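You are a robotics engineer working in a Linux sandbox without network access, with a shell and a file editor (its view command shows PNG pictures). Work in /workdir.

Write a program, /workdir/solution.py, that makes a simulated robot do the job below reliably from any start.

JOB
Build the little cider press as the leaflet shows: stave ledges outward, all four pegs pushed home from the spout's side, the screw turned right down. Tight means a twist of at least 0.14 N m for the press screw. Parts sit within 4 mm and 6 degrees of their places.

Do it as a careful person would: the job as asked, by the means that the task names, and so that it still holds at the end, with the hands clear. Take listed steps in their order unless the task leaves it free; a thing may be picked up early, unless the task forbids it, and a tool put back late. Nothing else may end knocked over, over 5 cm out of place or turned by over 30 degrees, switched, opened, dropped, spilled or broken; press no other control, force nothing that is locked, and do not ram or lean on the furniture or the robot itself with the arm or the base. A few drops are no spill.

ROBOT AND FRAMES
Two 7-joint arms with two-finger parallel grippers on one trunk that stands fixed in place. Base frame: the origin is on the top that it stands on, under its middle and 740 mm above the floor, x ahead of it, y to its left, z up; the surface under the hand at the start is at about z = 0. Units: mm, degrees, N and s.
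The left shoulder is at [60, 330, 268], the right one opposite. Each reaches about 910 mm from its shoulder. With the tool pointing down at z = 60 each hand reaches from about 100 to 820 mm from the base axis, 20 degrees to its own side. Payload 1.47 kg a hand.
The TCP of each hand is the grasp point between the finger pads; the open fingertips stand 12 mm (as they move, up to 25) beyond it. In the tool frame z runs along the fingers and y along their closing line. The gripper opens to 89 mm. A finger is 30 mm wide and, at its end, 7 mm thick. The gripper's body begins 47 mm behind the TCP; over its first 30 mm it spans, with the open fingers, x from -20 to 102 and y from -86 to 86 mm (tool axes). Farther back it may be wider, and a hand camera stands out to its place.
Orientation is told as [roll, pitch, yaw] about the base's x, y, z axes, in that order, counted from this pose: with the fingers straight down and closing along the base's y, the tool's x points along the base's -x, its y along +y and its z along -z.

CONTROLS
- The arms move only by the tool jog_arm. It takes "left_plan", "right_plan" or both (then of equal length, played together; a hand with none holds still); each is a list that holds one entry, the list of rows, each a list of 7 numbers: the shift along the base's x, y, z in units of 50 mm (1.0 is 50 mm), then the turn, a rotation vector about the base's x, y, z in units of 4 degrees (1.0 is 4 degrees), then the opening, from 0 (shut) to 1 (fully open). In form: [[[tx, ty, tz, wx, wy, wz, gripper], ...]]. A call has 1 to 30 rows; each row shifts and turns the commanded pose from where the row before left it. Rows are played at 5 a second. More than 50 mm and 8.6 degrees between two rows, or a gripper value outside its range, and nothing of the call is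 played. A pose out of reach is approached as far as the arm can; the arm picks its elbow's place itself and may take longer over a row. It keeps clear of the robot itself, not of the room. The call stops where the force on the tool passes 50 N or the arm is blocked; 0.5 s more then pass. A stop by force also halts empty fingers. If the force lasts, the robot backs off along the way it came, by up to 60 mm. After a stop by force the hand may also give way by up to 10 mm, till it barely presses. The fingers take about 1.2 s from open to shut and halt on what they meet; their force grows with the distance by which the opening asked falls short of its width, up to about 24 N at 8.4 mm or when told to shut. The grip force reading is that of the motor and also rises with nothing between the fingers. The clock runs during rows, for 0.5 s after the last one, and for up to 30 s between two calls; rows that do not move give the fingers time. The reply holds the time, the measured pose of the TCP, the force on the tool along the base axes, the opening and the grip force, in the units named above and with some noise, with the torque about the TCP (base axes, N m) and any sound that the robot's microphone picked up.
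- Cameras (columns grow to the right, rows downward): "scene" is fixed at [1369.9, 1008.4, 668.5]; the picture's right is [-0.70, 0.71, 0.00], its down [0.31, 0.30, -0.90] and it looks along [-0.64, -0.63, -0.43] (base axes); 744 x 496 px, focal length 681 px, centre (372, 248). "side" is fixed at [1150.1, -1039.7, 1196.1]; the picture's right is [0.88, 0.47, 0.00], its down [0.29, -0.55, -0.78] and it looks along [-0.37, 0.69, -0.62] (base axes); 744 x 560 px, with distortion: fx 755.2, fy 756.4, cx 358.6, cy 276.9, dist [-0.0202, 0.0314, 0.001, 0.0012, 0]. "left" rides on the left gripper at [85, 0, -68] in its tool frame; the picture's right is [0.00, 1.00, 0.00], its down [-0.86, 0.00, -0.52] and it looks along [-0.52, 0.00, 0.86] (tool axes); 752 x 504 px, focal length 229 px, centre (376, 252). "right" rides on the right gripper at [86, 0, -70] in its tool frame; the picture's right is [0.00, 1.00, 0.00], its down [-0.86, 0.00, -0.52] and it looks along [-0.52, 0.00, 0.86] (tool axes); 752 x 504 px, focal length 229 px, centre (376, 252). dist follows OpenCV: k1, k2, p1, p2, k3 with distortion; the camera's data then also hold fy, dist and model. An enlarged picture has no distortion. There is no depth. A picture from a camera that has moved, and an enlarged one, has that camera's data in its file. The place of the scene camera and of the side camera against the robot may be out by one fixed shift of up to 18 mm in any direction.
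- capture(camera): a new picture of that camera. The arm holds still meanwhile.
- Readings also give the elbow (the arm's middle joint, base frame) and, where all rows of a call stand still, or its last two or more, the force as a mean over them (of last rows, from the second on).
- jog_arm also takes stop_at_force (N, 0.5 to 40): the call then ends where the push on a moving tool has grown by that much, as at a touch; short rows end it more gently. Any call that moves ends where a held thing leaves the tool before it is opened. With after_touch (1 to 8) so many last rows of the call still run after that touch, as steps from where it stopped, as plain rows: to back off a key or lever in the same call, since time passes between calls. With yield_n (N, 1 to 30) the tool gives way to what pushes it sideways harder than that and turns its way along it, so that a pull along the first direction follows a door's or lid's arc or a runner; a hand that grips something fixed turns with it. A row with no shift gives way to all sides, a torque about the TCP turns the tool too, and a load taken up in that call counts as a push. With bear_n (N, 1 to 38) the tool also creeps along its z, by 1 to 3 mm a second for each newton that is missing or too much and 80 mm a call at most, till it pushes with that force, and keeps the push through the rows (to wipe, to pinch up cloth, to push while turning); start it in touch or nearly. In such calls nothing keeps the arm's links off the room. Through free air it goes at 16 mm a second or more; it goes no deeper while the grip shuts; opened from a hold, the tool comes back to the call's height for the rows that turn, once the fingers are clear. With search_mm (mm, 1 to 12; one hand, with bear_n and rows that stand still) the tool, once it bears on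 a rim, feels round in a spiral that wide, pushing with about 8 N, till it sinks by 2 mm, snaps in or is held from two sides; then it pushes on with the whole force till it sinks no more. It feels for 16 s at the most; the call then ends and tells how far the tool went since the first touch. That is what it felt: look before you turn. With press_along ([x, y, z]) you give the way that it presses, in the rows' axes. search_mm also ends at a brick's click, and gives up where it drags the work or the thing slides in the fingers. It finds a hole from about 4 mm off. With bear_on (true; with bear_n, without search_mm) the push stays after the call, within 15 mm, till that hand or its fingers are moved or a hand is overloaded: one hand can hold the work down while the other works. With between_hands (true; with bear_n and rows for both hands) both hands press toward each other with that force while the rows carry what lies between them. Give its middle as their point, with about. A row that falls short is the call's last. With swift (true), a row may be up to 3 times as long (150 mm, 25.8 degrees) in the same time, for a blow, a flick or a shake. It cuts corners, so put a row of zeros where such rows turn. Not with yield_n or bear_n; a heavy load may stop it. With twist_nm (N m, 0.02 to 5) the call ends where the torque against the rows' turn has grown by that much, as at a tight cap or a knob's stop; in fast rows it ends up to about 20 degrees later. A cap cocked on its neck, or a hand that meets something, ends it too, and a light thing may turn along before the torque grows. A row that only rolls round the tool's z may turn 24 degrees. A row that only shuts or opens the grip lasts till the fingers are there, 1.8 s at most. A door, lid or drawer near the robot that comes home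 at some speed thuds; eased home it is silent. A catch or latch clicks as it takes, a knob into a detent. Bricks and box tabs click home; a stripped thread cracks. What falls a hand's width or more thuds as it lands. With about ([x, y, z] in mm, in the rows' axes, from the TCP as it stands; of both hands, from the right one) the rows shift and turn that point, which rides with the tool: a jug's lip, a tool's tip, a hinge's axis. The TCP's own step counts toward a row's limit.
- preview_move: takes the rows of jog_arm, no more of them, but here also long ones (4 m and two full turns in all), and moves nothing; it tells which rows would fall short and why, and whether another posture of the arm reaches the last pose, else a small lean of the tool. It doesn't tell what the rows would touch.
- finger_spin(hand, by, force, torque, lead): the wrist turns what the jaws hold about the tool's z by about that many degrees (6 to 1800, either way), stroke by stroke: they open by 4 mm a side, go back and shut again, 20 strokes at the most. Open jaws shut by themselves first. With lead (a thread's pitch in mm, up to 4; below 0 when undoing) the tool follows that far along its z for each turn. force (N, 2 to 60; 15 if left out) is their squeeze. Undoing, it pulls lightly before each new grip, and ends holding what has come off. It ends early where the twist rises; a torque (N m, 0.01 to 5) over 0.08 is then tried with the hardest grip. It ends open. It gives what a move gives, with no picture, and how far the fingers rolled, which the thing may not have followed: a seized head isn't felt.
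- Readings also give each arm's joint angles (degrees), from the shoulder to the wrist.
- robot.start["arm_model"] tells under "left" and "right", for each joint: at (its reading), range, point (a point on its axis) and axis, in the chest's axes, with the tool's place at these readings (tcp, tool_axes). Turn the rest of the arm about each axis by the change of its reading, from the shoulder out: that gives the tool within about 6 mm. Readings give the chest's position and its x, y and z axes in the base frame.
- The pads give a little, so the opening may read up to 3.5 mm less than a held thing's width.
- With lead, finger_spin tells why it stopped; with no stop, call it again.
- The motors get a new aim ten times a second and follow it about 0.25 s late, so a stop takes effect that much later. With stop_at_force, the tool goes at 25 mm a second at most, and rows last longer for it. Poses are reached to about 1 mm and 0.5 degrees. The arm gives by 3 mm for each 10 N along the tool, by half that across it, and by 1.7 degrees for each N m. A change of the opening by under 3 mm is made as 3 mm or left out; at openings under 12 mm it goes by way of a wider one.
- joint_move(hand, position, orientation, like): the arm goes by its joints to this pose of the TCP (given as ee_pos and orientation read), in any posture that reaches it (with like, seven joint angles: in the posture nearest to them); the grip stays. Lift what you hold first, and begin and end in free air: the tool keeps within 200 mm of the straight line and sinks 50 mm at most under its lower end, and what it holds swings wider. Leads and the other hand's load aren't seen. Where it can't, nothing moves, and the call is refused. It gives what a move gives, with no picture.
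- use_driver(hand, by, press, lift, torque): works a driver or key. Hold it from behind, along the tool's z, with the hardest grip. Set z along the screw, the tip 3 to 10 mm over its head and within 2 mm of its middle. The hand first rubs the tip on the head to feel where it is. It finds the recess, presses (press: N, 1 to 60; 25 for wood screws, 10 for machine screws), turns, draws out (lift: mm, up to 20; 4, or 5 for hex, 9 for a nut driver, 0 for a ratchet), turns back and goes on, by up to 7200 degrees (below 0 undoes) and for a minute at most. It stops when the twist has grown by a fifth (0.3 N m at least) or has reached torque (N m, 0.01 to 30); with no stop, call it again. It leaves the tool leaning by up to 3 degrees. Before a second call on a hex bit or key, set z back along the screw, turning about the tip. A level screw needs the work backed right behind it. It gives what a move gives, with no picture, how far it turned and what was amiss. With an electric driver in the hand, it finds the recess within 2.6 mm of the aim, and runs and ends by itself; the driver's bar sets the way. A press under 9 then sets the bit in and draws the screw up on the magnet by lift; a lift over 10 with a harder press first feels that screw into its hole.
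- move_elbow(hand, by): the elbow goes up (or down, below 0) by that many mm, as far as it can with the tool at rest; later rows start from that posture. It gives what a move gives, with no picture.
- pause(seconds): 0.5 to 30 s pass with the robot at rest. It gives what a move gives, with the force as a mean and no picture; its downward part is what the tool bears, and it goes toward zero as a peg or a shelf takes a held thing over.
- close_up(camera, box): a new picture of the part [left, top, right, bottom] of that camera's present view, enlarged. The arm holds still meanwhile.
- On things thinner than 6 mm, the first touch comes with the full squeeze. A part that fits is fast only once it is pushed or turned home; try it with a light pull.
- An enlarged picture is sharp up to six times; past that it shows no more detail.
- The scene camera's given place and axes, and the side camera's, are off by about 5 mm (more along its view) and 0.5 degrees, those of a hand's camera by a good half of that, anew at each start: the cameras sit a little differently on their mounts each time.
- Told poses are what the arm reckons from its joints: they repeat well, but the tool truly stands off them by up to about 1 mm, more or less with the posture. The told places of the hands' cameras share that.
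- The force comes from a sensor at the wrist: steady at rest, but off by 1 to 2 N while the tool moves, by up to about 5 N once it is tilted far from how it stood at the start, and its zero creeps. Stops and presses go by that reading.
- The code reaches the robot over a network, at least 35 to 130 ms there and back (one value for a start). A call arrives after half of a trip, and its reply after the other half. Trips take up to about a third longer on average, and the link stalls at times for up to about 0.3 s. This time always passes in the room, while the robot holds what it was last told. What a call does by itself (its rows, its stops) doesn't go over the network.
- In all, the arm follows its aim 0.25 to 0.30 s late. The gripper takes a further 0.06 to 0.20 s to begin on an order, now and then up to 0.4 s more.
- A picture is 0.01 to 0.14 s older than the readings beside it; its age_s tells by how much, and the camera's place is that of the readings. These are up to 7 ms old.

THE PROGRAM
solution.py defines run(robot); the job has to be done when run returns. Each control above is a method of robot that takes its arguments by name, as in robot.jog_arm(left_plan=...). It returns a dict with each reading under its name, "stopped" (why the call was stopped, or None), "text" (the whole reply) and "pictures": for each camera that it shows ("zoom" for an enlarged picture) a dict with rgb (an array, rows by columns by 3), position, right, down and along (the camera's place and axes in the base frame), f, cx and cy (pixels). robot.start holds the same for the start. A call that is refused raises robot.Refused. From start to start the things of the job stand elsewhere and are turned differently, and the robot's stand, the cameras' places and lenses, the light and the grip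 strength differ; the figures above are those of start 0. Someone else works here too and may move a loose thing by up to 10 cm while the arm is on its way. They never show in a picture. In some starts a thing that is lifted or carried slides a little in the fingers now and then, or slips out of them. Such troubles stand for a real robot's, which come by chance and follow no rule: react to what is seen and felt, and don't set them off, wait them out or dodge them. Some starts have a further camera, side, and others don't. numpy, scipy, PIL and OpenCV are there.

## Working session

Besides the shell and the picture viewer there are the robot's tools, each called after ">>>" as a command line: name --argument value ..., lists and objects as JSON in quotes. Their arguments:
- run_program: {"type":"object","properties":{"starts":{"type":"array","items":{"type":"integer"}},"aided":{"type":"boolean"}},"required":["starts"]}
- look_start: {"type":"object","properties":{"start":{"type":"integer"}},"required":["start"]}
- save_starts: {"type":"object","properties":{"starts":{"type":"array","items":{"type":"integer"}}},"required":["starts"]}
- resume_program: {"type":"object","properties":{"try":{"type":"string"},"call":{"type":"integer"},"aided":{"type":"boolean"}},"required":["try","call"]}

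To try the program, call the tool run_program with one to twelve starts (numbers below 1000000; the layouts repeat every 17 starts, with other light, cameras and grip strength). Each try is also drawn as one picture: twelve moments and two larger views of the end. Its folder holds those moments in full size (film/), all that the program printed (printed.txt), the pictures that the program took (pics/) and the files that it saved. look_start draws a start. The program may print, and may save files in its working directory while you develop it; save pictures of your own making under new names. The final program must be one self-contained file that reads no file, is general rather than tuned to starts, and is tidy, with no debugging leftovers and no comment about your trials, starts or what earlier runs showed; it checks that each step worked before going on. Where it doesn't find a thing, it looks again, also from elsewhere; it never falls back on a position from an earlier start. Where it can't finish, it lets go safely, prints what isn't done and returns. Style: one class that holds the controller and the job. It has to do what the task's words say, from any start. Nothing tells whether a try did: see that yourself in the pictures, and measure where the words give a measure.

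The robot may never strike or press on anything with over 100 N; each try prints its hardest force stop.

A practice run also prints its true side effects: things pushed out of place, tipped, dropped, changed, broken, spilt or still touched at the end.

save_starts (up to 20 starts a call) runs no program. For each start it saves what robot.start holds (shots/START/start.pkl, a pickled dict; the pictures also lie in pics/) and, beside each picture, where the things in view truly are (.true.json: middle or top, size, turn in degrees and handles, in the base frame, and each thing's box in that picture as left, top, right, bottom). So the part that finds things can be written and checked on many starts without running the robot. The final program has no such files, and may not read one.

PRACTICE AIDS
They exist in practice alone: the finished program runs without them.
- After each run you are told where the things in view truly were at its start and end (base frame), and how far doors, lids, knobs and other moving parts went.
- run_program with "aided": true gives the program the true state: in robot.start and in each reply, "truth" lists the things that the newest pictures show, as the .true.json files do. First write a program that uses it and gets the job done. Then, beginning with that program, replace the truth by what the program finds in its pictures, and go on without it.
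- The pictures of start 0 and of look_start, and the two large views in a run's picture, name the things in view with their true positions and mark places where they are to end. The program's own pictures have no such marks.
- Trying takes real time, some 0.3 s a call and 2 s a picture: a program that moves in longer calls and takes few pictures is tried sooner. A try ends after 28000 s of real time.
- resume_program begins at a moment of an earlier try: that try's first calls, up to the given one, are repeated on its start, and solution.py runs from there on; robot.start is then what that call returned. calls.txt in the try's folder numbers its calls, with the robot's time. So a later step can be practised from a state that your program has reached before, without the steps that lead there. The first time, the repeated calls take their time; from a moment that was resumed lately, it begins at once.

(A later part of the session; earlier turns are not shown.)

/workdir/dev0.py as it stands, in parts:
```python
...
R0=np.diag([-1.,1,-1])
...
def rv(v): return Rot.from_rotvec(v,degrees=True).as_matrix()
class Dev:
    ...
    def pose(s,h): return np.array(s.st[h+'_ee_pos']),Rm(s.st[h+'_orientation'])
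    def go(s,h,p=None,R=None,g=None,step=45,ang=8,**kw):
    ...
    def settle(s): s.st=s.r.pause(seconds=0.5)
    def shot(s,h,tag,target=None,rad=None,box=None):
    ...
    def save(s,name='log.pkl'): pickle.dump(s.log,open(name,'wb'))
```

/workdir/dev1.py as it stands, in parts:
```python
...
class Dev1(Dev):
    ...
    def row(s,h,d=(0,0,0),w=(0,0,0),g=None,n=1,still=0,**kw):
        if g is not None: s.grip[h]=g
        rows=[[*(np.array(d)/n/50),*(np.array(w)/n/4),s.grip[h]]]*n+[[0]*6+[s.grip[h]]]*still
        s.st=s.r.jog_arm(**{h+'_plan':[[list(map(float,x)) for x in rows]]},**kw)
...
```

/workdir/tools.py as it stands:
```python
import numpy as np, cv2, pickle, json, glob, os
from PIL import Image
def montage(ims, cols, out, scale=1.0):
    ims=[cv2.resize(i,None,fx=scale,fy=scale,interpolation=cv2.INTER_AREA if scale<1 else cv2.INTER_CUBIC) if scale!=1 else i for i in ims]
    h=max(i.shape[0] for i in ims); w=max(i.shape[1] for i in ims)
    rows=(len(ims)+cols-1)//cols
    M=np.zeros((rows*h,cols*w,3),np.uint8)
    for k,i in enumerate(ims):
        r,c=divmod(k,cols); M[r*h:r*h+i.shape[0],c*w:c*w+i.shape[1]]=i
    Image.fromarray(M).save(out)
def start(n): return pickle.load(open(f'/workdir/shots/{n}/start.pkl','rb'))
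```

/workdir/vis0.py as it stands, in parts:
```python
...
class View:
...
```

```bash
ls /workdir/runs
```

```text
002_start16
003_start16
004_start16
005_start16
006_start16
007_start16
008_start16
009_start21
009_start30
```

```bash
cd /workdir; export PYTHONPATH=/workdir; ls runs/009_start21 runs/009_start21/pics | head -20; cat runs/009_start21/pics/$(ls runs/009_start21/pics | head -1); cat > tmp/a.py <<'E'
from tools import *
ims=[]
for n in(21,30):
    L=pickle.load(open(f'runs/009_start{n}/log.pkl','rb'))
    ims+=[L[i]['rgb'] for i in(0,5,10,15)]
montage(ims,2,'tmp/m1.png',1)
E
python tmp/a.py
```

```text
runs/009_start21:
calls.txt
film
film.png
log.pkl
pics
printed.txt
solution.py

runs/009_start21/pics:
000_left.json
000_left.png
000_right.json
000_right.png
000_scene.json
000_scene.png
000_side.json
000_side.png
007_zoom.json
007_zoom.png
{"position": [258.3, 308.6, 416.9], "right": [-0.0006, 1.0, -0.0015], "down": [0.8559, 0.0014, 0.5171], "along": [0.5171, -0.0009, -0.8559], "f": 228.7, "cx": 376.0, "cy": 252.0, "age_s": 0.033}Traceback (most recent call last):
  File "/workdir/tmp/a.py", line 1, in <module>
    from tools import *
  File "/workdir/tools.py", line 1, in <module>
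    import numpy as np, cv2, pickle, json, glob, os
ModuleNotFoundError: No module named 'cv2'
```

View /workdir/tmp/m1.png

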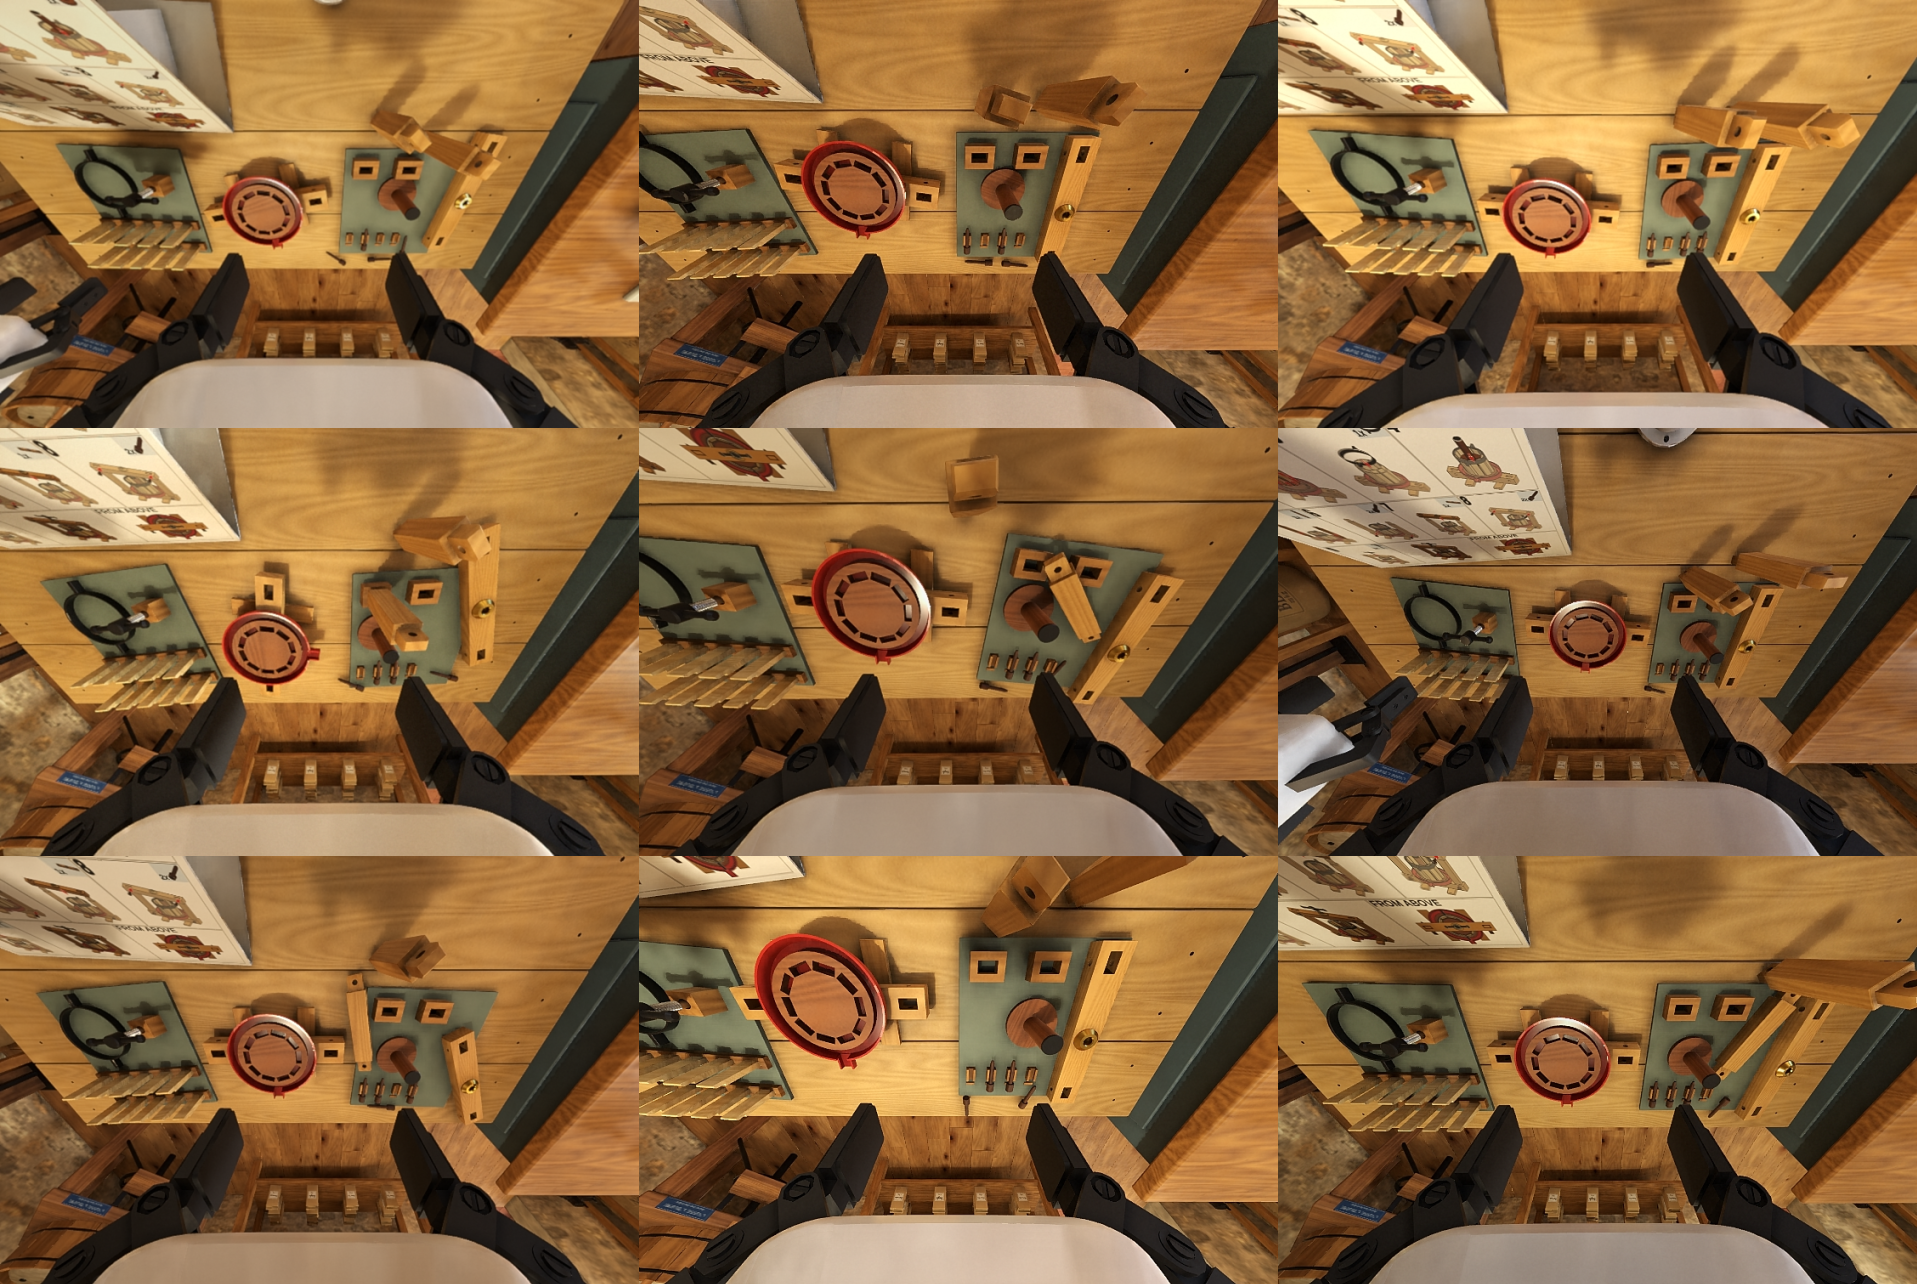

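```bash
cd /workdir; cat > p <<'E'
#!/bin/bash
cd /workdir; PYTHONPATH=$PYTHONPATH:/workdir exec python "$@"
E
chmod +x p; rm tmp/m1.png; ./p tmp/a.py
```

```text
(no output)
```

View /workdir/tmp/m1.png

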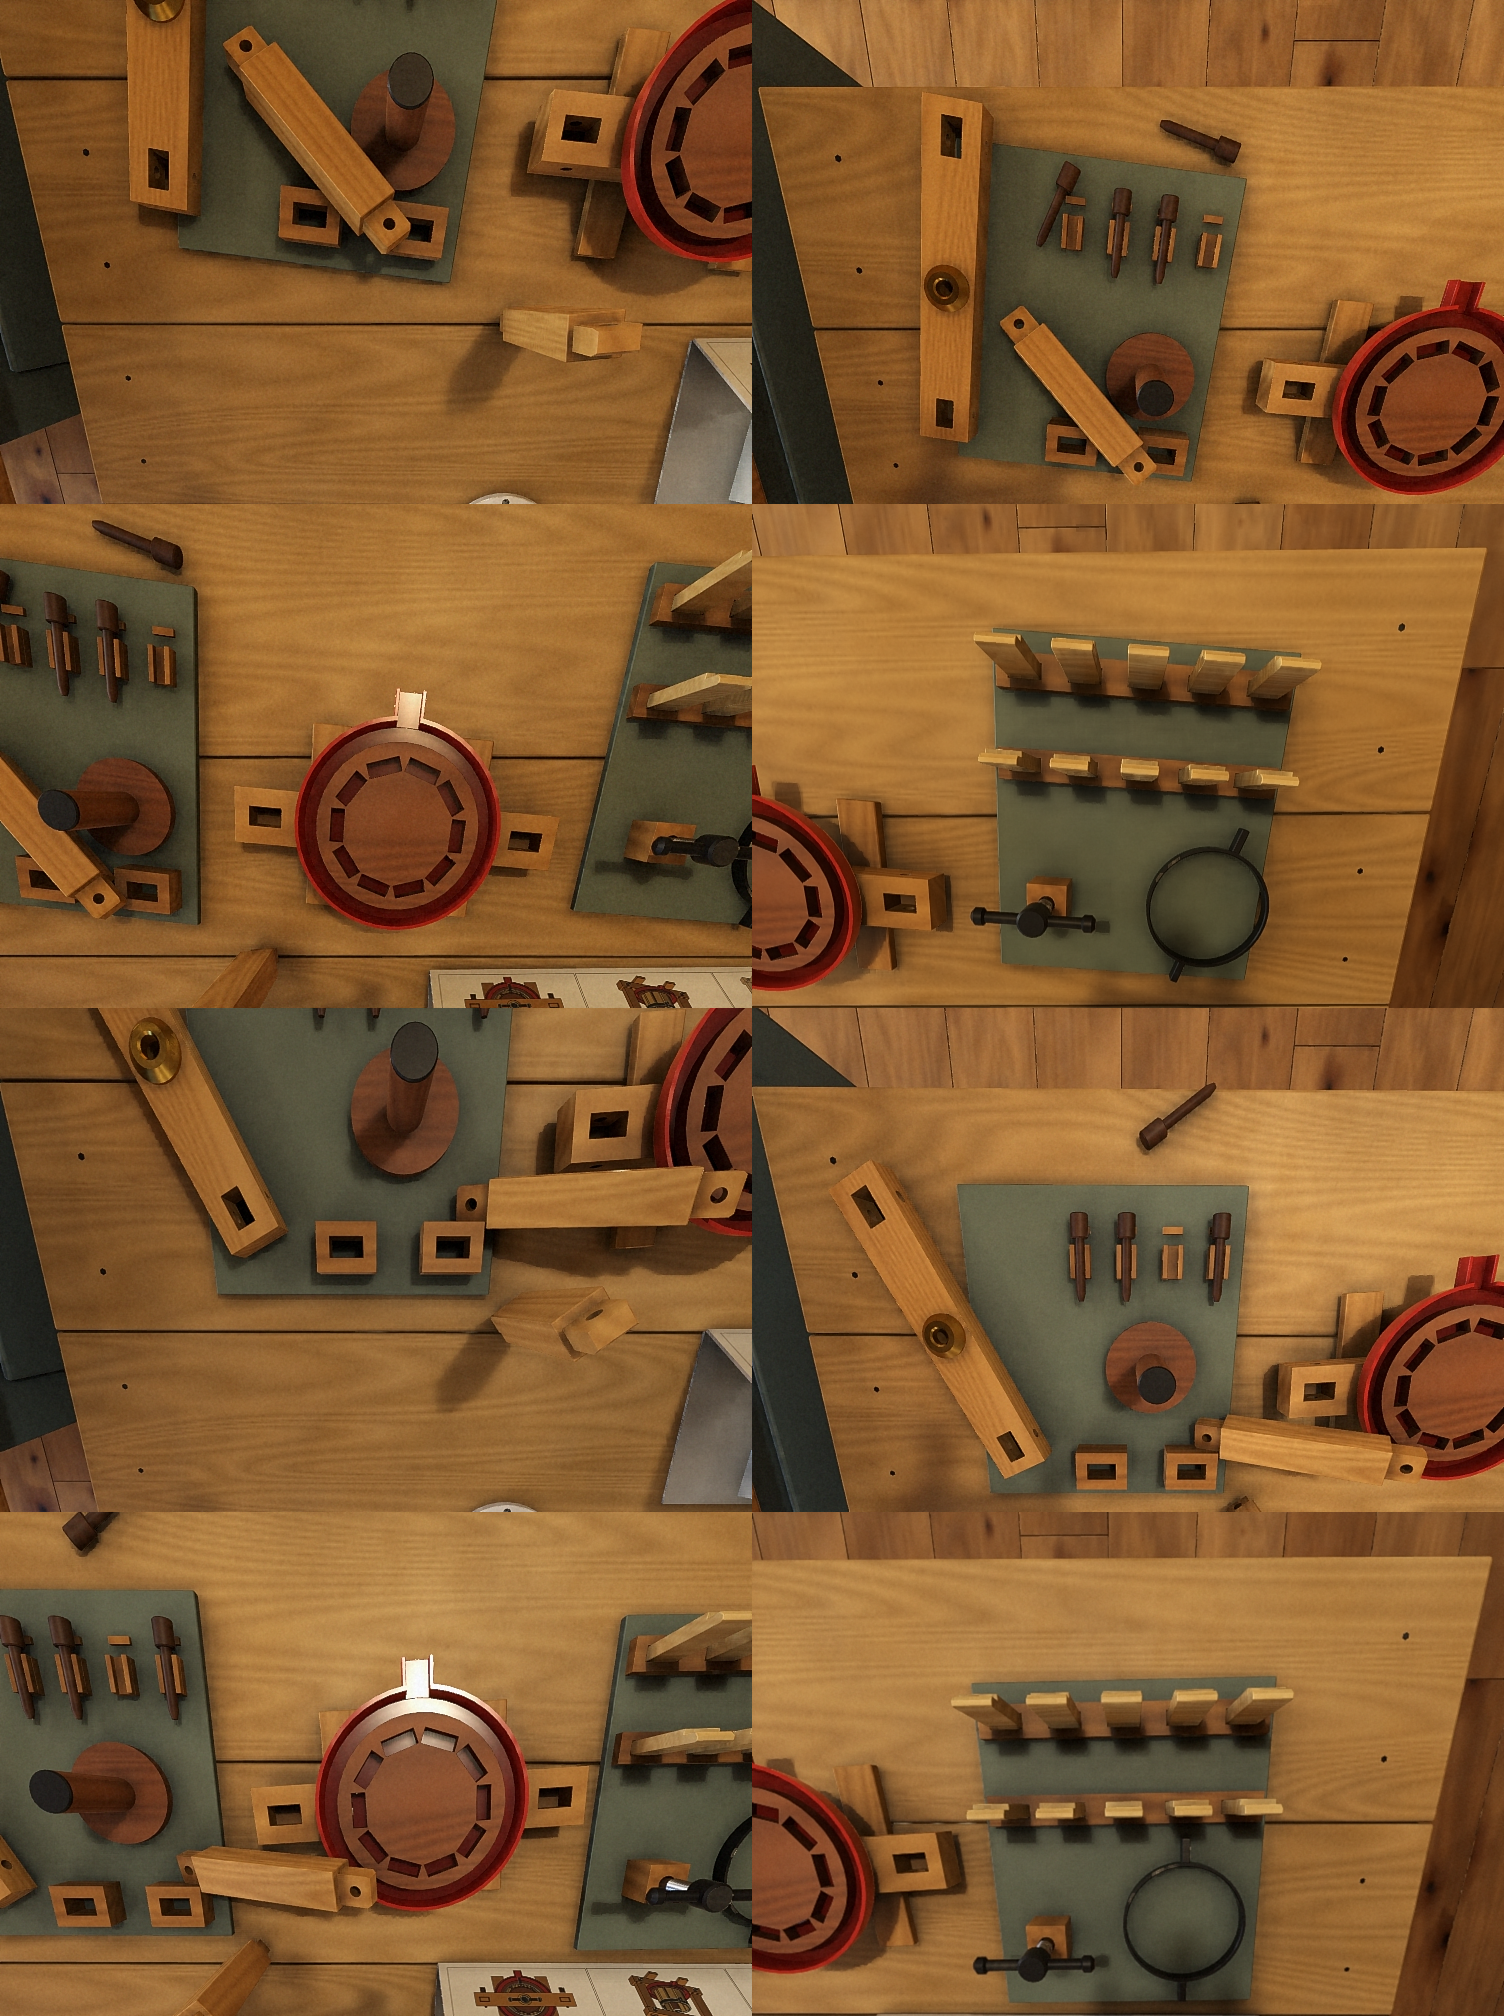

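```bash
cd /workdir; cat > tmp/st.py <<'E'
from tools import *; from vis0 import *
import time
def prep(v):
    g=np.log(cv2.GaussianBlur(v.rgb.astype(np.float32),(0,0),0.8)@np.float32([.35,.45,.2])+12)
    return g-cv2.GaussianBlur(g,(0,0),3)
def K(v): return np.array([[v.f,0,v.cx],[0,v.f,v.cy],[0,0,1]])
def sgm(C,p1,p2):
    out=np.zeros_like(C)
    for ax in(0,1):
        c=np.ascontiguousarray(np.moveaxis(C,ax,0)); o=np.moveaxis(out,ax,0)
        for order in(range(len(c)),range(len(c)-1,-1,-1)):
            L=np.zeros_like(c[0])
            for i in order:
                M=np.minimum(L,p2); np.minimum(M[:,1:],L[:,:-1]+p1,out=M[:,1:]); np.minimum(M[:,:-1],L[:,1:]+p1,out=M[:,:-1])
                L=M+c[i]; o[i]+=L; L-=L.min(1,keepdims=True)
    return out
def stereo(views,top=290,n=90,p1=.15,p2=1.5):
    ref=views[0]; H,W=ref.rgb.shape[:2]; G=[prep(v) for v in views]
    inv=np.linspace(1/(ref.c[2]+14),1/(ref.c[2]-top),n)
    back=ref.A@np.linalg.inv(K(ref)); C=np.zeros((H//2,W//2,n),np.float32)
    sm=lambda a:cv2.blur(cv2.resize(a,(W//2,H//2),interpolation=cv2.INTER_AREA),(3,3))
    e0=sm(G[0]*G[0])
    for k,w in enumerate(inv):
        cs=[]
        for v,g in zip(views[1:],G[1:]):
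            Hm=K(v)@v.A.T@(np.eye(3)-np.outer(ref.c-v.c,[0,0,w]))@back
            a=cv2.warpPerspective(g,Hm,(W,H),flags=cv2.INTER_LINEAR|cv2.WARP_INVERSE_MAP)
            cs.append(1-2*sm(a*G[0])/(e0+sm(a*a)+2e-5))
        cs=np.sort(cs,axis=0)
        C[...,k]=(cs[0]+cs[1]+.6*cs[2]+.2*cs[3])/2.8
    S=sgm(C,p1,p2); j=S.argmin(2).clip(1,n-2)
    t=lambda A,d:np.take_along_axis(A,(j+d)[...,None],2)[...,0]
    a,b,c=t(S,-1),t(S,0),t(S,1); d=j+np.clip(.5*(a-c)/np.maximum(a-2*b+c,1e-6),-.5,.5)
    drop=1/(inv[0]+d*(inv[1]-inv[0])); uv=np.stack(np.meshgrid(np.arange(W//2)*2+.5,np.arange(H//2)*2+.5),-1)
    r=np.concatenate([uv,np.ones_like(uv[...,:1])],-1)@back.T
    return ref.c+r*(drop/-r[...,2])[...,None],t(C,0)
def col(z): return cv2.applyColorMap(np.clip((z+15)*255/140,0,255).astype(np.uint8),cv2.COLORMAP_TURBO)[...,::-1]
if __name__=='__main__':
    ims=[]
    for n in(21,30):
        V=[View(l) for l in pickle.load(open(f'runs/009_start{n}/log.pkl','rb'))]
        for i in(0,5,10,15):
            t=time.time(); P,c=stereo(V[i:i+5],top=240,n=110); print(time.time()-t)
            im=col(P[...,2]).copy(); im[c>.55]//=3; ims.append(im)
    montage(ims,4,'tmp/m1.png',1.3)
E
rm -f tmp/m1.png; ./p tmp/st.py
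```

```text
1.6783208847045898
1.6579256057739258
1.7233242988586426
1.6290485858917236
1.6977732181549072
1.5002541542053223
1.6652095317840576
1.5954933166503906
```

View /workdir/tmp/m1.png

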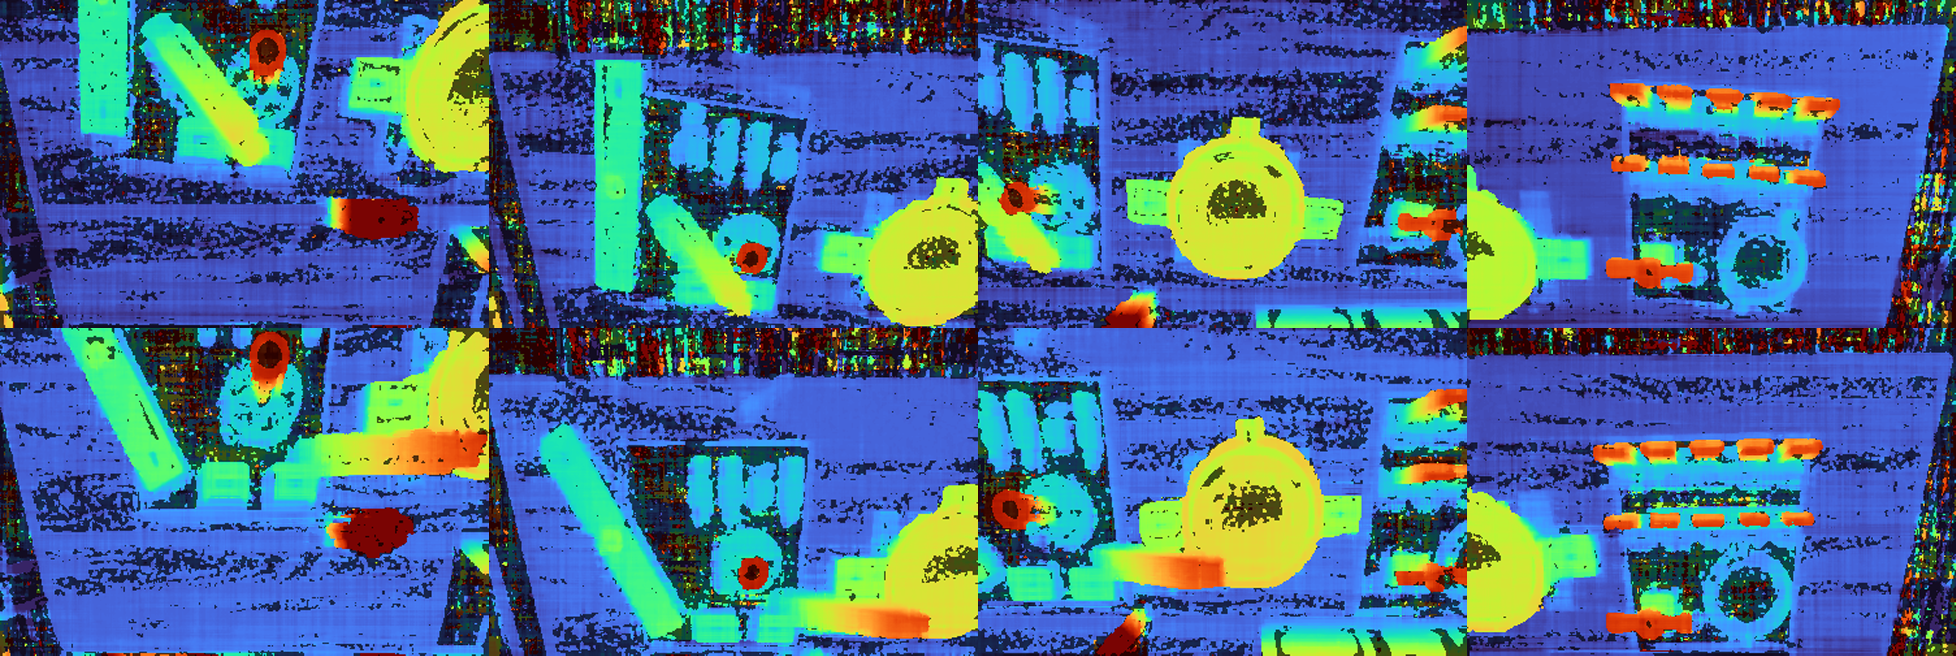

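```bash
cd /workdir; cat > solution.py <<'E'
import sys; sys.path.insert(0,'/workdir')
from dev1 import *
def run(robot):
    d=Dev1(robot)
    import io,contextlib
    n=int(os.getcwd().split('start')[-1])%17
    import json,glob
    b=[t for f in glob.glob(f'/workdir/shots/{n}/pics/*.true.json') for t in json.load(open(f))['things'] if t['name']=='press bed'][0]
    B=np.array(b['centre'])+rv([0,0,b['yaw']])@[0,11,25]
    def jm(h,p,R):
        with contextlib.redirect_stdout(io.StringIO()) as f: ok=d.jm(h,p,R)
        if not ok: print(h,np.round(p),f.getvalue()[:50])
        return ok
    for h in('left','right'):
        p,R=d.pose(h); d.go(h,[p[0],p[1],max(p[2],350)])
    def cam(c,yaw,tilt=-12):
        R=rv([0,0,yaw])@rv([0,-tilt,0])@R0
        return np.array(c)-R@np.array([86.4,0,-70]),R
    def cross(h,c,yaw,tag,b=30,box=[176,16,576,284]):
        p,R=cam(c,yaw)
        if not jm(h,p,R): return
        d.settle(); d.shot(h,tag,box=box)
        for o in([b,0,0],[0,b,0],[-b,0,0],[0,-b,0]):
            d.go(h,p+o,R); d.settle(); d.shot(h,tag,box=box)
    def calib(h,yaws,back,z):
        for yaw,off in zip(yaws,back):
            R=rv([0,0,yaw])@R0; p=np.array([B[0]+off[0],B[1]+off[1],z])
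            if jm(h,p,R): d.settle(); d.shot(h,'cal',target=B,rad=130)
        for g in(1,.5,.1):
            d.row(h,g=g,still=3); d.shot(h,'fingers',box={1:[176,236,576,504],.5:[256,240,496,400],.1:[286,240,466,360]}[g])
        d.row(h,g=1)
    jm('right',[350,-480,360],rv([0,0,150])@R0)
    cross('left',[480,220,450],180,'bed')
    calib('left',[60,120,180,240,290],[(0,0),(30,-40),(-40,0),(0,60),(20,0)],290)
    cross('left',[560,480,450],180,'far')
    cross('left',[320,500,450],180,'near')
    jm('left',[330,520,380],rv([0,0,200])@R0)
    cross('right',[520,-130,430],180,'mat')
    calib('right',[130,180,230,280,330],[(-60,-90),(-70,-60),(-60,-90),(-30,-110),(-90,-90)],250)
    for l in d.log: l['rgb']=cv2.imencode('.png',l['rgb'])[1]
    d.save()
E
df -h /workdir | tail -1
```

```text
/dev/vda        252G  1.9G   80G   3% /
```

>>> run_program --starts '[34,35,36,37,38,39,40,41,42]'

```text
start 34: the program ran to its end; ended at 116 s after 108 calls; force stops 0; side effects: none; picture: runs/010_start34/film.png
truly, at the start (base frame, mm): press bed middle [486.0, 190.0, 36.0], turned 101.0 degrees; basket stave middle [603.0, -235.0, 58.0], turned -2.0 degrees; basket stave middle [606.0, -185.0, 58.0], turned -2.0 degrees; basket stave middle [608.0, -135.0, 58.0], turned -2.0 degrees; basket stave middle [610.0, -85.0, 58.0], turned -2.0 degrees; basket stave middle [612.0, -35.0, 58.0], turned -2.0 degrees; basket stave middle [531.0, -232.0, 58.0], turned -2.0 degrees; basket stave middle [534.0, -182.0, 58.0], turned -2.0 degrees; basket stave middle [536.0, -132.0, 58.0], turned -2.0 degrees; basket stave middle [538.0, -82.0, 58.0], turned -2.0 degrees; basket stave middle [540.0, -32.0, 58.0], turned -2.0 degrees; iron hoop middle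 [425.0, -182.0, 18.0], turned 88.0 degrees; pressing plate middle [447.0, 497.0, 62.0], turned -97.0 degrees; oak upright middle [292.0, 432.0, 101.0], turned 50.0 degrees; oak upright middle [327.0, 529.0, 101.0], turned 159.0 degrees; dark peg middle [666.0, 362.0, 6.0], turned -127.0 degrees
truly, at the end (base frame, mm): press bed middle [486.0, 190.0, 36.0], turned 101.0 degrees; basket stave middle [603.0, -235.0, 58.0], turned -2.0 degrees; basket stave middle [606.0, -185.0, 58.0], turned -2.0 degrees; basket stave middle [608.0, -135.0, 58.0], turned -2.0 degrees; basket stave middle [610.0, -85.0, 58.0], turned -2.0 degrees; basket stave middle [612.0, -35.0, 58.0], turned -2.0 degrees; basket stave middle [531.0, -232.0, 58.0], turned -2.0 degrees; basket stave middle [534.0, -182.0, 58.0], turned -2.0 degrees; basket stave middle [536.0, -132.0, 58.0], turned -2.0 degrees; basket stave middle [538.0, -82.0, 58.0], turned -2.0 degrees; basket stave middle [540.0, -32.0, 58.0], turned -2.0 degrees; iron hoop middle [425.0, -182.0, 18.0], turned 88.0 degrees; pressing plate middle [447.0, 497.0, 62.0], turned -97.0 degrees; oak upright middle [292.0, 432.0, 101.0], turned 50.0 degrees; oak upright middle [327.0, 529.0, 101.0], turned 159.0 degrees; dark peg middle [666.0, 362.0, 6.0], turned -127.0 degrees

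start 35: the program ran to its end; ended at 104 s after 108 calls; force stops 0; side effects: none; picture: runs/010_start35/film.png
truly, at the start (base frame, mm): press bed middle [448.0, 190.0, 36.0], turned 81.0 degrees; basket stave middle [619.0, -222.0, 58.0], turned 3.0 degrees; basket stave middle [617.0, -172.0, 58.0], turned 3.0 degrees; basket stave middle [614.0, -122.0, 58.0], turned 3.0 degrees; basket stave middle [611.0, -72.0, 58.0], turned 3.0 degrees; basket stave middle [609.0, -22.0, 58.0], turned 3.0 degrees; basket stave middle [547.0, -226.0, 58.0], turned 3.0 degrees; basket stave middle [545.0, -176.0, 58.0], turned 3.0 degrees; basket stave middle [542.0, -126.0, 58.0], turned 3.0 degrees; basket stave middle [539.0, -76.0, 58.0], turned 3.0 degrees; basket stave middle [537.0, -26.0, 58.0], turned 3.0 degrees; iron hoop middle [423.0, -203.0, 18.0], turned -94.0 degrees; pressing plate middle [452.0, 464.0, 62.0], turned -112.0 degrees; oak upright middle [300.0, 421.0, 101.0], turned 73.0 degrees; oak upright middle [297.0, 515.0, 101.0], turned 150.0 degrees; dark peg middle [584.0, 395.0, 22.0], turned 90.0 degrees
truly, at the end (base frame, mm): press bed middle [448.0, 190.0, 36.0], turned 81.0 degrees; basket stave middle [619.0, -222.0, 58.0], turned 3.0 degrees; basket stave middle [617.0, -172.0, 58.0], turned 3.0 degrees; basket stave middle [614.0, -122.0, 58.0], turned 3.0 degrees; basket stave middle [611.0, -72.0, 58.0], turned 3.0 degrees; basket stave middle [609.0, -22.0, 58.0], turned 3.0 degrees; basket stave middle [547.0, -226.0, 58.0], turned 3.0 degrees; basket stave middle [545.0, -176.0, 58.0], turned 3.0 degrees; basket stave middle [542.0, -126.0, 58.0], turned 3.0 degrees; basket stave middle [539.0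, -76.0, 58.0], turned 3.0 degrees; basket stave middle [537.0, -26.0, 58.0], turned 3.0 degrees; iron hoop middle [423.0, -203.0, 18.0], turned -94.0 degrees; pressing plate middle [452.0, 464.0, 62.0], turned -112.0 degrees; oak upright middle [300.0, 421.0, 101.0], turned 73.0 degrees; oak upright middle [297.0, 515.0, 101.0], turned 150.0 degrees; dark peg middle [584.0, 395.0, 22.0], turned 90.0 degrees

start 36: the program ran to its end; ended at 103 s after 108 calls; force stops 0; side effects: none; picture: runs/010_start36/film.png
truly, at the start (base frame, mm): press bed middle [507.0, 182.0, 36.0], turned 85.0 degrees; basket stave middle [602.0, -241.0, 58.0], turned -4.0 degrees; basket stave middle [606.0, -191.0, 58.0], turned -4.0 degrees; basket stave middle [609.0, -141.0, 58.0], turned -4.0 degrees; basket stave middle [612.0, -91.0, 58.0], turned -4.0 degrees; basket stave middle [616.0, -41.0, 58.0], turned -4.0 degrees; basket stave middle [531.0, -236.0, 58.0], turned -4.0 degrees; basket stave middle [534.0, -186.0, 58.0], turned -4.0 degrees; basket stave middle [537.0, -136.0, 58.0], turned -4.0 degrees; basket stave middle [540.0, -86.0, 58.0], turned -4.0 degrees; basket stave middle [544.0, -36.0, 58.0], turned -4.0 degrees; iron hoop middle [426.0, -184.0, 18.0], turned 86.0 degrees; pressing plate middle [473.0, 468.0, 62.0], turned 1.0 degrees; oak upright middle [312.0, 432.0, 101.0], turned 179.0 degrees; oak upright middle [311.0, 520.0, 101.0], turned -130.0 degrees; dark peg middle [599.0, 419.0, 22.0], turned 92.0 degrees
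truly, at the end (base frame, mm): press bed middle [507.0, 182.0, 36.0], turned 85.0 degrees; basket stave middle [602.0, -241.0, 58.0], turned -4.0 degrees; basket stave middle [606.0, -191.0, 58.0], turned -4.0 degrees; basket stave middle [609.0, -141.0, 58.0], turned -4.0 degrees; basket stave middle [612.0, -91.0, 58.0], turned -4.0 degrees; basket stave middle [616.0, -41.0, 58.0], turned -4.0 degrees; basket stave middle [531.0, -236.0, 58.0], turned -4.0 degrees; basket stave middle [534.0, -186.0, 58.0], turned -4.0 degrees; basket stave middle [537.0, -136.0, 58.0], turned -4.0 degrees; basket stave middle [540.0, -86.0, 58.0], turned -4.0 degrees; basket stave middle [544.0, -36.0, 58.0], turned -4.0 degrees; iron hoop middle [426.0, -184.0, 18.0], turned 86.0 degrees; pressing plate middle [473.0, 468.0, 62.0], turned 1.0 degrees; oak upright middle [312.0, 432.0, 101.0], turned 179.0 degrees; oak upright middle [311.0, 520.0, 101.0], turned -130.0 degrees; dark peg middle [599.0, 419.0, 22.0], turned 92.0 degrees

start 37: the program ran to its end; ended at 109 s after 108 calls; force stops 0; side effects: none; picture: runs/010_start37/film.png
truly, at the start (base frame, mm): press bed middle [493.0, 204.0, 36.0], turned 173.0 degrees; basket stave middle [626.0, -186.0, 58.0], turned 7.0 degrees; basket stave middle [620.0, -137.0, 58.0], turned 7.0 degrees; basket stave middle [614.0, -87.0, 58.0], turned 7.0 degrees; basket stave middle [608.0, -38.0, 58.0], turned 7.0 degrees; basket stave middle [602.0, 12.0, 58.0], turned 7.0 degrees; basket stave middle [555.0, -195.0, 58.0], turned 7.0 degrees; basket stave middle [549.0, -146.0, 58.0], turned 7.0 degrees; basket stave middle [542.0, -96.0, 58.0], turned 7.0 degrees; basket stave middle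 [536.0, -46.0, 58.0], turned 7.0 degrees; basket stave middle [530.0, 3.0, 58.0], turned 7.0 degrees; iron hoop middle [442.0, -164.0, 18.0], turned 97.0 degrees; pressing plate middle [474.0, 428.0, 62.0], turned 77.0 degrees; oak upright middle [387.0, 408.0, 112.0], turned 93.0 degrees; oak upright middle [285.0, 444.0, 101.0], turned -134.0 degrees; dark peg middle [631.0, 382.0, 15.0], turned -24.0 degrees
truly, at the end (base frame, mm): press bed middle [493.0, 204.0, 36.0], turned 173.0 degrees; basket stave middle [626.0, -186.0, 58.0], turned 7.0 degrees; basket stave middle [620.0, -137.0, 58.0], turned 7.0 degrees; basket stave middle [614.0, -87.0, 58.0], turned 7.0 degrees; basket stave middle [608.0, -38.0, 58.0], turned 7.0 degrees; basket stave middle [602.0, 12.0, 58.0], turned 7.0 degrees; basket stave middle [555.0, -195.0, 58.0], turned 7.0 degrees; basket stave middle [549.0, -146.0, 58.0], turned 7.0 degrees; basket stave middle [542.0, -96.0, 58.0], turned 7.0 degrees; basket stave middle [536.0, -46.0, 58.0], turned 7.0 degrees; basket stave middle [530.0, 3.0, 58.0], turned 7.0 degrees; iron hoop middle [442.0, -164.0, 18.0], turned 97.0 degrees; pressing plate middle [474.0, 428.0, 62.0], turned 77.0 degrees; oak upright middle [387.0, 408.0, 112.0], turned 93.0 degrees; oak upright middle [285.0, 444.0, 101.0], turned -134.0 degrees; dark peg middle [631.0, 382.0, 15.0], turned -24.0 degrees

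start 38: the program ran to its end; ended at 102 s after 108 calls; force stops 0; side effects: none; picture: runs/010_start38/film.png
truly, at the start (base frame, mm): press bed middle [463.0, 197.0, 36.0], turned 85.0 degrees; basket stave middle [615.0, -243.0, 58.0], turned -4.0 degrees; basket stave middle [619.0, -193.0, 58.0], turned -4.0 degrees; basket stave middle [623.0, -143.0, 58.0], turned -4.0 degrees; basket stave middle [627.0, -93.0, 58.0], turned -4.0 degrees; basket stave middle [631.0, -43.0, 58.0], turned -4.0 degrees; basket stave middle [543.0, -237.0, 58.0], turned -4.0 degrees; basket stave middle [547.0, -187.0, 58.0], turned -4.0 degrees; basket stave middle [551.0, -138.0, 58.0], turned -4.0 degrees; basket stave middle [555.0, -88.0, 58.0], turned -4.0 degrees; basket stave middle [559.0, -38.0, 58.0], turned -4.0 degrees; iron hoop middle [426.0, -205.0, 18.0], turned 67.0 degrees; pressing plate middle [469.0, 455.0, 62.0], turned 81.0 degrees; oak upright middle [313.0, 339.0, 101.0], turned 95.0 degrees; oak upright middle [454.0, 524.0, 44.0], turned -53.0 degrees; dark peg middle [678.0, 414.0, 6.0], turned 168.0 degrees
truly, at the end (base frame, mm): press bed middle [463.0, 197.0, 36.0], turned 85.0 degrees; basket stave middle [615.0, -243.0, 58.0], turned -4.0 degrees; basket stave middle [619.0, -193.0, 58.0], turned -4.0 degrees; basket stave middle [623.0, -143.0, 58.0], turned -4.0 degrees; basket stave middle [627.0, -93.0, 58.0], turned -4.0 degrees; basket stave middle [631.0, -43.0, 58.0], turned -4.0 degrees; basket stave middle [543.0, -237.0, 58.0], turned -4.0 degrees; basket stave middle [547.0, -187.0, 58.0], turned -4.0 degrees; basket stave middle [551.0, -138.0, 58.0], turned -4.0 degrees; basket stave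 middle [555.0, -88.0, 58.0], turned -4.0 degrees; basket stave middle [559.0, -38.0, 58.0], turned -4.0 degrees; iron hoop middle [426.0, -205.0, 18.0], turned 67.0 degrees; pressing plate middle [469.0, 455.0, 62.0], turned 81.0 degrees; oak upright middle [313.0, 339.0, 101.0], turned 95.0 degrees; oak upright middle [454.0, 524.0, 44.0], turned -53.0 degrees; dark peg middle [678.0, 414.0, 6.0], turned 168.0 degrees

start 39: the program ran to its end; ended at 109 s after 108 calls; force stops 0; side effects: none; picture: runs/010_start39/film.png
truly, at the start (base frame, mm): press bed middle [465.0, 195.0, 36.0], turned 85.0 degrees; basket stave middle [603.0, -246.0, 58.0], turned -7.0 degrees; basket stave middle [609.0, -196.0, 58.0], turned -7.0 degrees; basket stave middle [614.0, -147.0, 58.0], turned -7.0 degrees; basket stave middle [620.0, -97.0, 58.0], turned -7.0 degrees; basket stave middle [626.0, -47.0, 58.0], turned -7.0 degrees; basket stave middle [531.0, -238.0, 58.0], turned -7.0 degrees; basket stave middle [537.0, -188.0, 58.0], turned -7.0 degrees; basket stave middle [543.0, -139.0, 58.0], turned -7.0 degrees; basket stave middle [548.0, -89.0, 58.0], turned -7.0 degrees; basket stave middle [554.0, -39.0, 58.0], turned -7.0 degrees; iron hoop middle [429.0, -181.0, 18.0], turned 83.0 degrees; pressing plate middle [480.0, 474.0, 62.0], turned -17.0 degrees; oak upright middle [297.0, 519.0, 101.0], turned -86.0 degrees; oak upright middle [329.0, 414.0, 101.0], turned -48.0 degrees; dark peg middle [680.0, 399.0, 6.0], turned -111.0 degrees
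truly, at the end (base frame, mm): press bed middle [465.0, 195.0, 36.0], turned 85.0 degrees; basket stave middle [603.0, -246.0, 58.0], turned -7.0 degrees; basket stave middle [609.0, -196.0, 58.0], turned -7.0 degrees; basket stave middle [614.0, -147.0, 58.0], turned -7.0 degrees; basket stave middle [620.0, -97.0, 58.0], turned -7.0 degrees; basket stave middle [626.0, -47.0, 58.0], turned -7.0 degrees; basket stave middle [531.0, -238.0, 58.0], turned -7.0 degrees; basket stave middle [537.0, -188.0, 58.0], turned -7.0 degrees; basket stave middle [543.0, -139.0, 58.0], turned -7.0 degrees; basket stave middle [548.0, -89.0, 58.0], turned -7.0 degrees; basket stave middle [554.0, -39.0, 58.0], turned -7.0 degrees; iron hoop middle [429.0, -181.0, 18.0], turned 83.0 degrees; pressing plate middle [480.0, 474.0, 62.0], turned -17.0 degrees; oak upright middle [297.0, 519.0, 101.0], turned -86.0 degrees; oak upright middle [329.0, 414.0, 101.0], turned -48.0 degrees; dark peg middle [680.0, 399.0, 6.0], turned -111.0 degrees

start 40: the program ran to its end; ended at 103 s after 108 calls; force stops 0; side effects: none; picture: runs/010_start40/film.png
truly, at the start (base frame, mm): press bed middle [475.0, 188.0, 36.0], turned 90.0 degrees; basket stave middle [615.0, -228.0, 58.0], turned 5.0 degrees; basket stave middle [611.0, -178.0, 58.0], turned 5.0 degrees; basket stave middle [607.0, -128.0, 58.0], turned 5.0 degrees; basket stave middle [603.0, -78.0, 58.0], turned 5.0 degrees; basket stave middle [599.0, -28.0, 58.0], turned 5.0 degrees; basket stave middle [543.0, -234.0, 58.0], turned 5.0 degrees; basket stave middle [539.0, -184.0, 58.0], turned 5.0 degrees; basket stave middle [535.0, -134.0, 58.0], turned 5.0 degrees; basket stave middle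 [531.0, -84.0, 58.0], turned 5.0 degrees; basket stave middle [527.0, -34.0, 58.0], turned 5.0 degrees; iron hoop middle [432.0, -197.0, 18.0], turned 95.0 degrees; pressing plate middle [482.0, 456.0, 62.0], turned 88.0 degrees; oak upright middle [415.0, 367.0, 24.0], turned -77.0 degrees; oak upright middle [289.0, 389.0, 101.0], turned 138.0 degrees; dark peg middle [579.0, 393.0, 22.0], turned 88.0 degrees
truly, at the end (base frame, mm): press bed middle [475.0, 188.0, 36.0], turned 90.0 degrees; basket stave middle [615.0, -228.0, 58.0], turned 5.0 degrees; basket stave middle [611.0, -178.0, 58.0], turned 5.0 degrees; basket stave middle [607.0, -128.0, 58.0], turned 5.0 degrees; basket stave middle [603.0, -78.0, 58.0], turned 5.0 degrees; basket stave middle [599.0, -28.0, 58.0], turned 5.0 degrees; basket stave middle [543.0, -234.0, 58.0], turned 5.0 degrees; basket stave middle [539.0, -184.0, 58.0], turned 5.0 degrees; basket stave middle [535.0, -134.0, 58.0], turned 5.0 degrees; basket stave middle [531.0, -84.0, 58.0], turned 5.0 degrees; basket stave middle [527.0, -34.0, 58.0], turned 5.0 degrees; iron hoop middle [432.0, -197.0, 18.0], turned 95.0 degrees; pressing plate middle [482.0, 456.0, 62.0], turned 88.0 degrees; oak upright middle [415.0, 367.0, 24.0], turned -77.0 degrees; oak upright middle [289.0, 389.0, 101.0], turned 138.0 degrees; dark peg middle [579.0, 393.0, 22.0], turned 88.0 degrees

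start 41: the program ran to its end; ended at 112 s after 108 calls; force stops 0; side effects: none; picture: runs/010_start41/film.png
truly, at the start (base frame, mm): press bed middle [445.0, 173.0, 36.0], turned 90.0 degrees; basket stave middle [609.0, -244.0, 58.0], turned -5.0 degrees; basket stave middle [613.0, -194.0, 58.0], turned -5.0 degrees; basket stave middle [617.0, -144.0, 58.0], turned -5.0 degrees; basket stave middle [621.0, -95.0, 58.0], turned -5.0 degrees; basket stave middle [625.0, -45.0, 58.0], turned -5.0 degrees; basket stave middle [537.0, -238.0, 58.0], turned -5.0 degrees; basket stave middle [541.0, -188.0, 58.0], turned -5.0 degrees; basket stave middle [545.0, -138.0, 58.0], turned -5.0 degrees; basket stave middle [549.0, -89.0, 58.0], turned -5.0 degrees; basket stave middle [553.0, -39.0, 58.0], turned -5.0 degrees; iron hoop middle [433.0, -184.0, 18.0], turned 85.0 degrees; pressing plate middle [474.0, 499.0, 62.0], turned -18.0 degrees; oak upright middle [324.0, 421.0, 101.0], turned -128.0 degrees; oak upright middle [291.0, 531.0, 101.0], turned -54.0 degrees; dark peg middle [679.0, 389.0, 10.0], turned -87.0 degrees
truly, at the end (base frame, mm): press bed middle [445.0, 173.0, 36.0], turned 90.0 degrees; basket stave middle [609.0, -244.0, 58.0], turned -5.0 degrees; basket stave middle [613.0, -194.0, 58.0], turned -5.0 degrees; basket stave middle [617.0, -144.0, 58.0], turned -5.0 degrees; basket stave middle [621.0, -95.0, 58.0], turned -5.0 degrees; basket stave middle [625.0, -45.0, 58.0], turned -5.0 degrees; basket stave middle [537.0, -238.0, 58.0], turned -5.0 degrees; basket stave middle [541.0, -188.0, 58.0], turned -5.0 degrees; basket stave middle [545.0, -138.0, 58.0], turned -5.0 degrees; basket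 stave middle [549.0, -89.0, 58.0], turned -5.0 degrees; basket stave middle [553.0, -39.0, 58.0], turned -5.0 degrees; iron hoop middle [433.0, -184.0, 18.0], turned 85.0 degrees; pressing plate middle [474.0, 499.0, 62.0], turned -18.0 degrees; oak upright middle [324.0, 421.0, 101.0], turned -128.0 degrees; oak upright middle [291.0, 531.0, 101.0], turned -54.0 degrees; dark peg middle [679.0, 389.0, 10.0], turned -87.0 degrees

start 42: the program ran to its end; ended at 106 s after 108 calls; force stops 0; side effects: none; picture: runs/010_start42/film.png
truly, at the start (base frame, mm): press bed middle [487.0, 198.0, 36.0], turned 89.0 degrees; basket stave middle [611.0, -234.0, 58.0], turned -1.0 degrees; basket stave middle [612.0, -184.0, 58.0], turned -1.0 degrees; basket stave middle [613.0, -134.0, 58.0], turned -1.0 degrees; basket stave middle [614.0, -84.0, 58.0], turned -1.0 degrees; basket stave middle [614.0, -34.0, 58.0], turned -1.0 degrees; basket stave middle [539.0, -233.0, 58.0], turned -1.0 degrees; basket stave middle [540.0, -183.0, 58.0], turned -1.0 degrees; basket stave middle [541.0, -133.0, 58.0], turned -1.0 degrees; basket stave middle [542.0, -83.0, 58.0], turned -1.0 degrees; basket stave middle [542.0, -33.0, 58.0], turned -1.0 degrees; iron hoop middle [432.0, -187.0, 18.0], turned 89.0 degrees; pressing plate middle [485.0, 455.0, 62.0], turned 90.0 degrees; oak upright middle [328.0, 560.0, 101.0], turned 134.0 degrees; oak upright middle [439.0, 563.0, 25.0], turned -113.0 degrees; dark peg middle [584.0, 395.0, 22.0], turned 90.0 degrees
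truly, at the end (base frame, mm): press bed middle [487.0, 198.0, 36.0], turned 89.0 degrees; basket stave middle [611.0, -234.0, 58.0], turned -1.0 degrees; basket stave middle [612.0, -184.0, 58.0], turned -1.0 degrees; basket stave middle [613.0, -134.0, 58.0], turned -1.0 degrees; basket stave middle [614.0, -84.0, 58.0], turned -1.0 degrees; basket stave middle [614.0, -34.0, 58.0], turned -1.0 degrees; basket stave middle [539.0, -233.0, 58.0], turned -1.0 degrees; basket stave middle [540.0, -183.0, 58.0], turned -1.0 degrees; basket stave middle [541.0, -133.0, 58.0], turned -1.0 degrees; basket stave middle [542.0, -83.0, 58.0], turned -1.0 degrees; basket stave middle [542.0, -33.0, 58.0], turned -1.0 degrees; iron hoop middle [432.0, -187.0, 18.0], turned 89.0 degrees; pressing plate middle [485.0, 455.0, 62.0], turned 90.0 degrees; oak upright middle [328.0, 560.0, 101.0], turned 134.0 degrees; oak upright middle [439.0, 563.0, 25.0], turned -113.0 degrees; dark peg middle [584.0, 395.0, 22.0], turned 90.0 degrees
```

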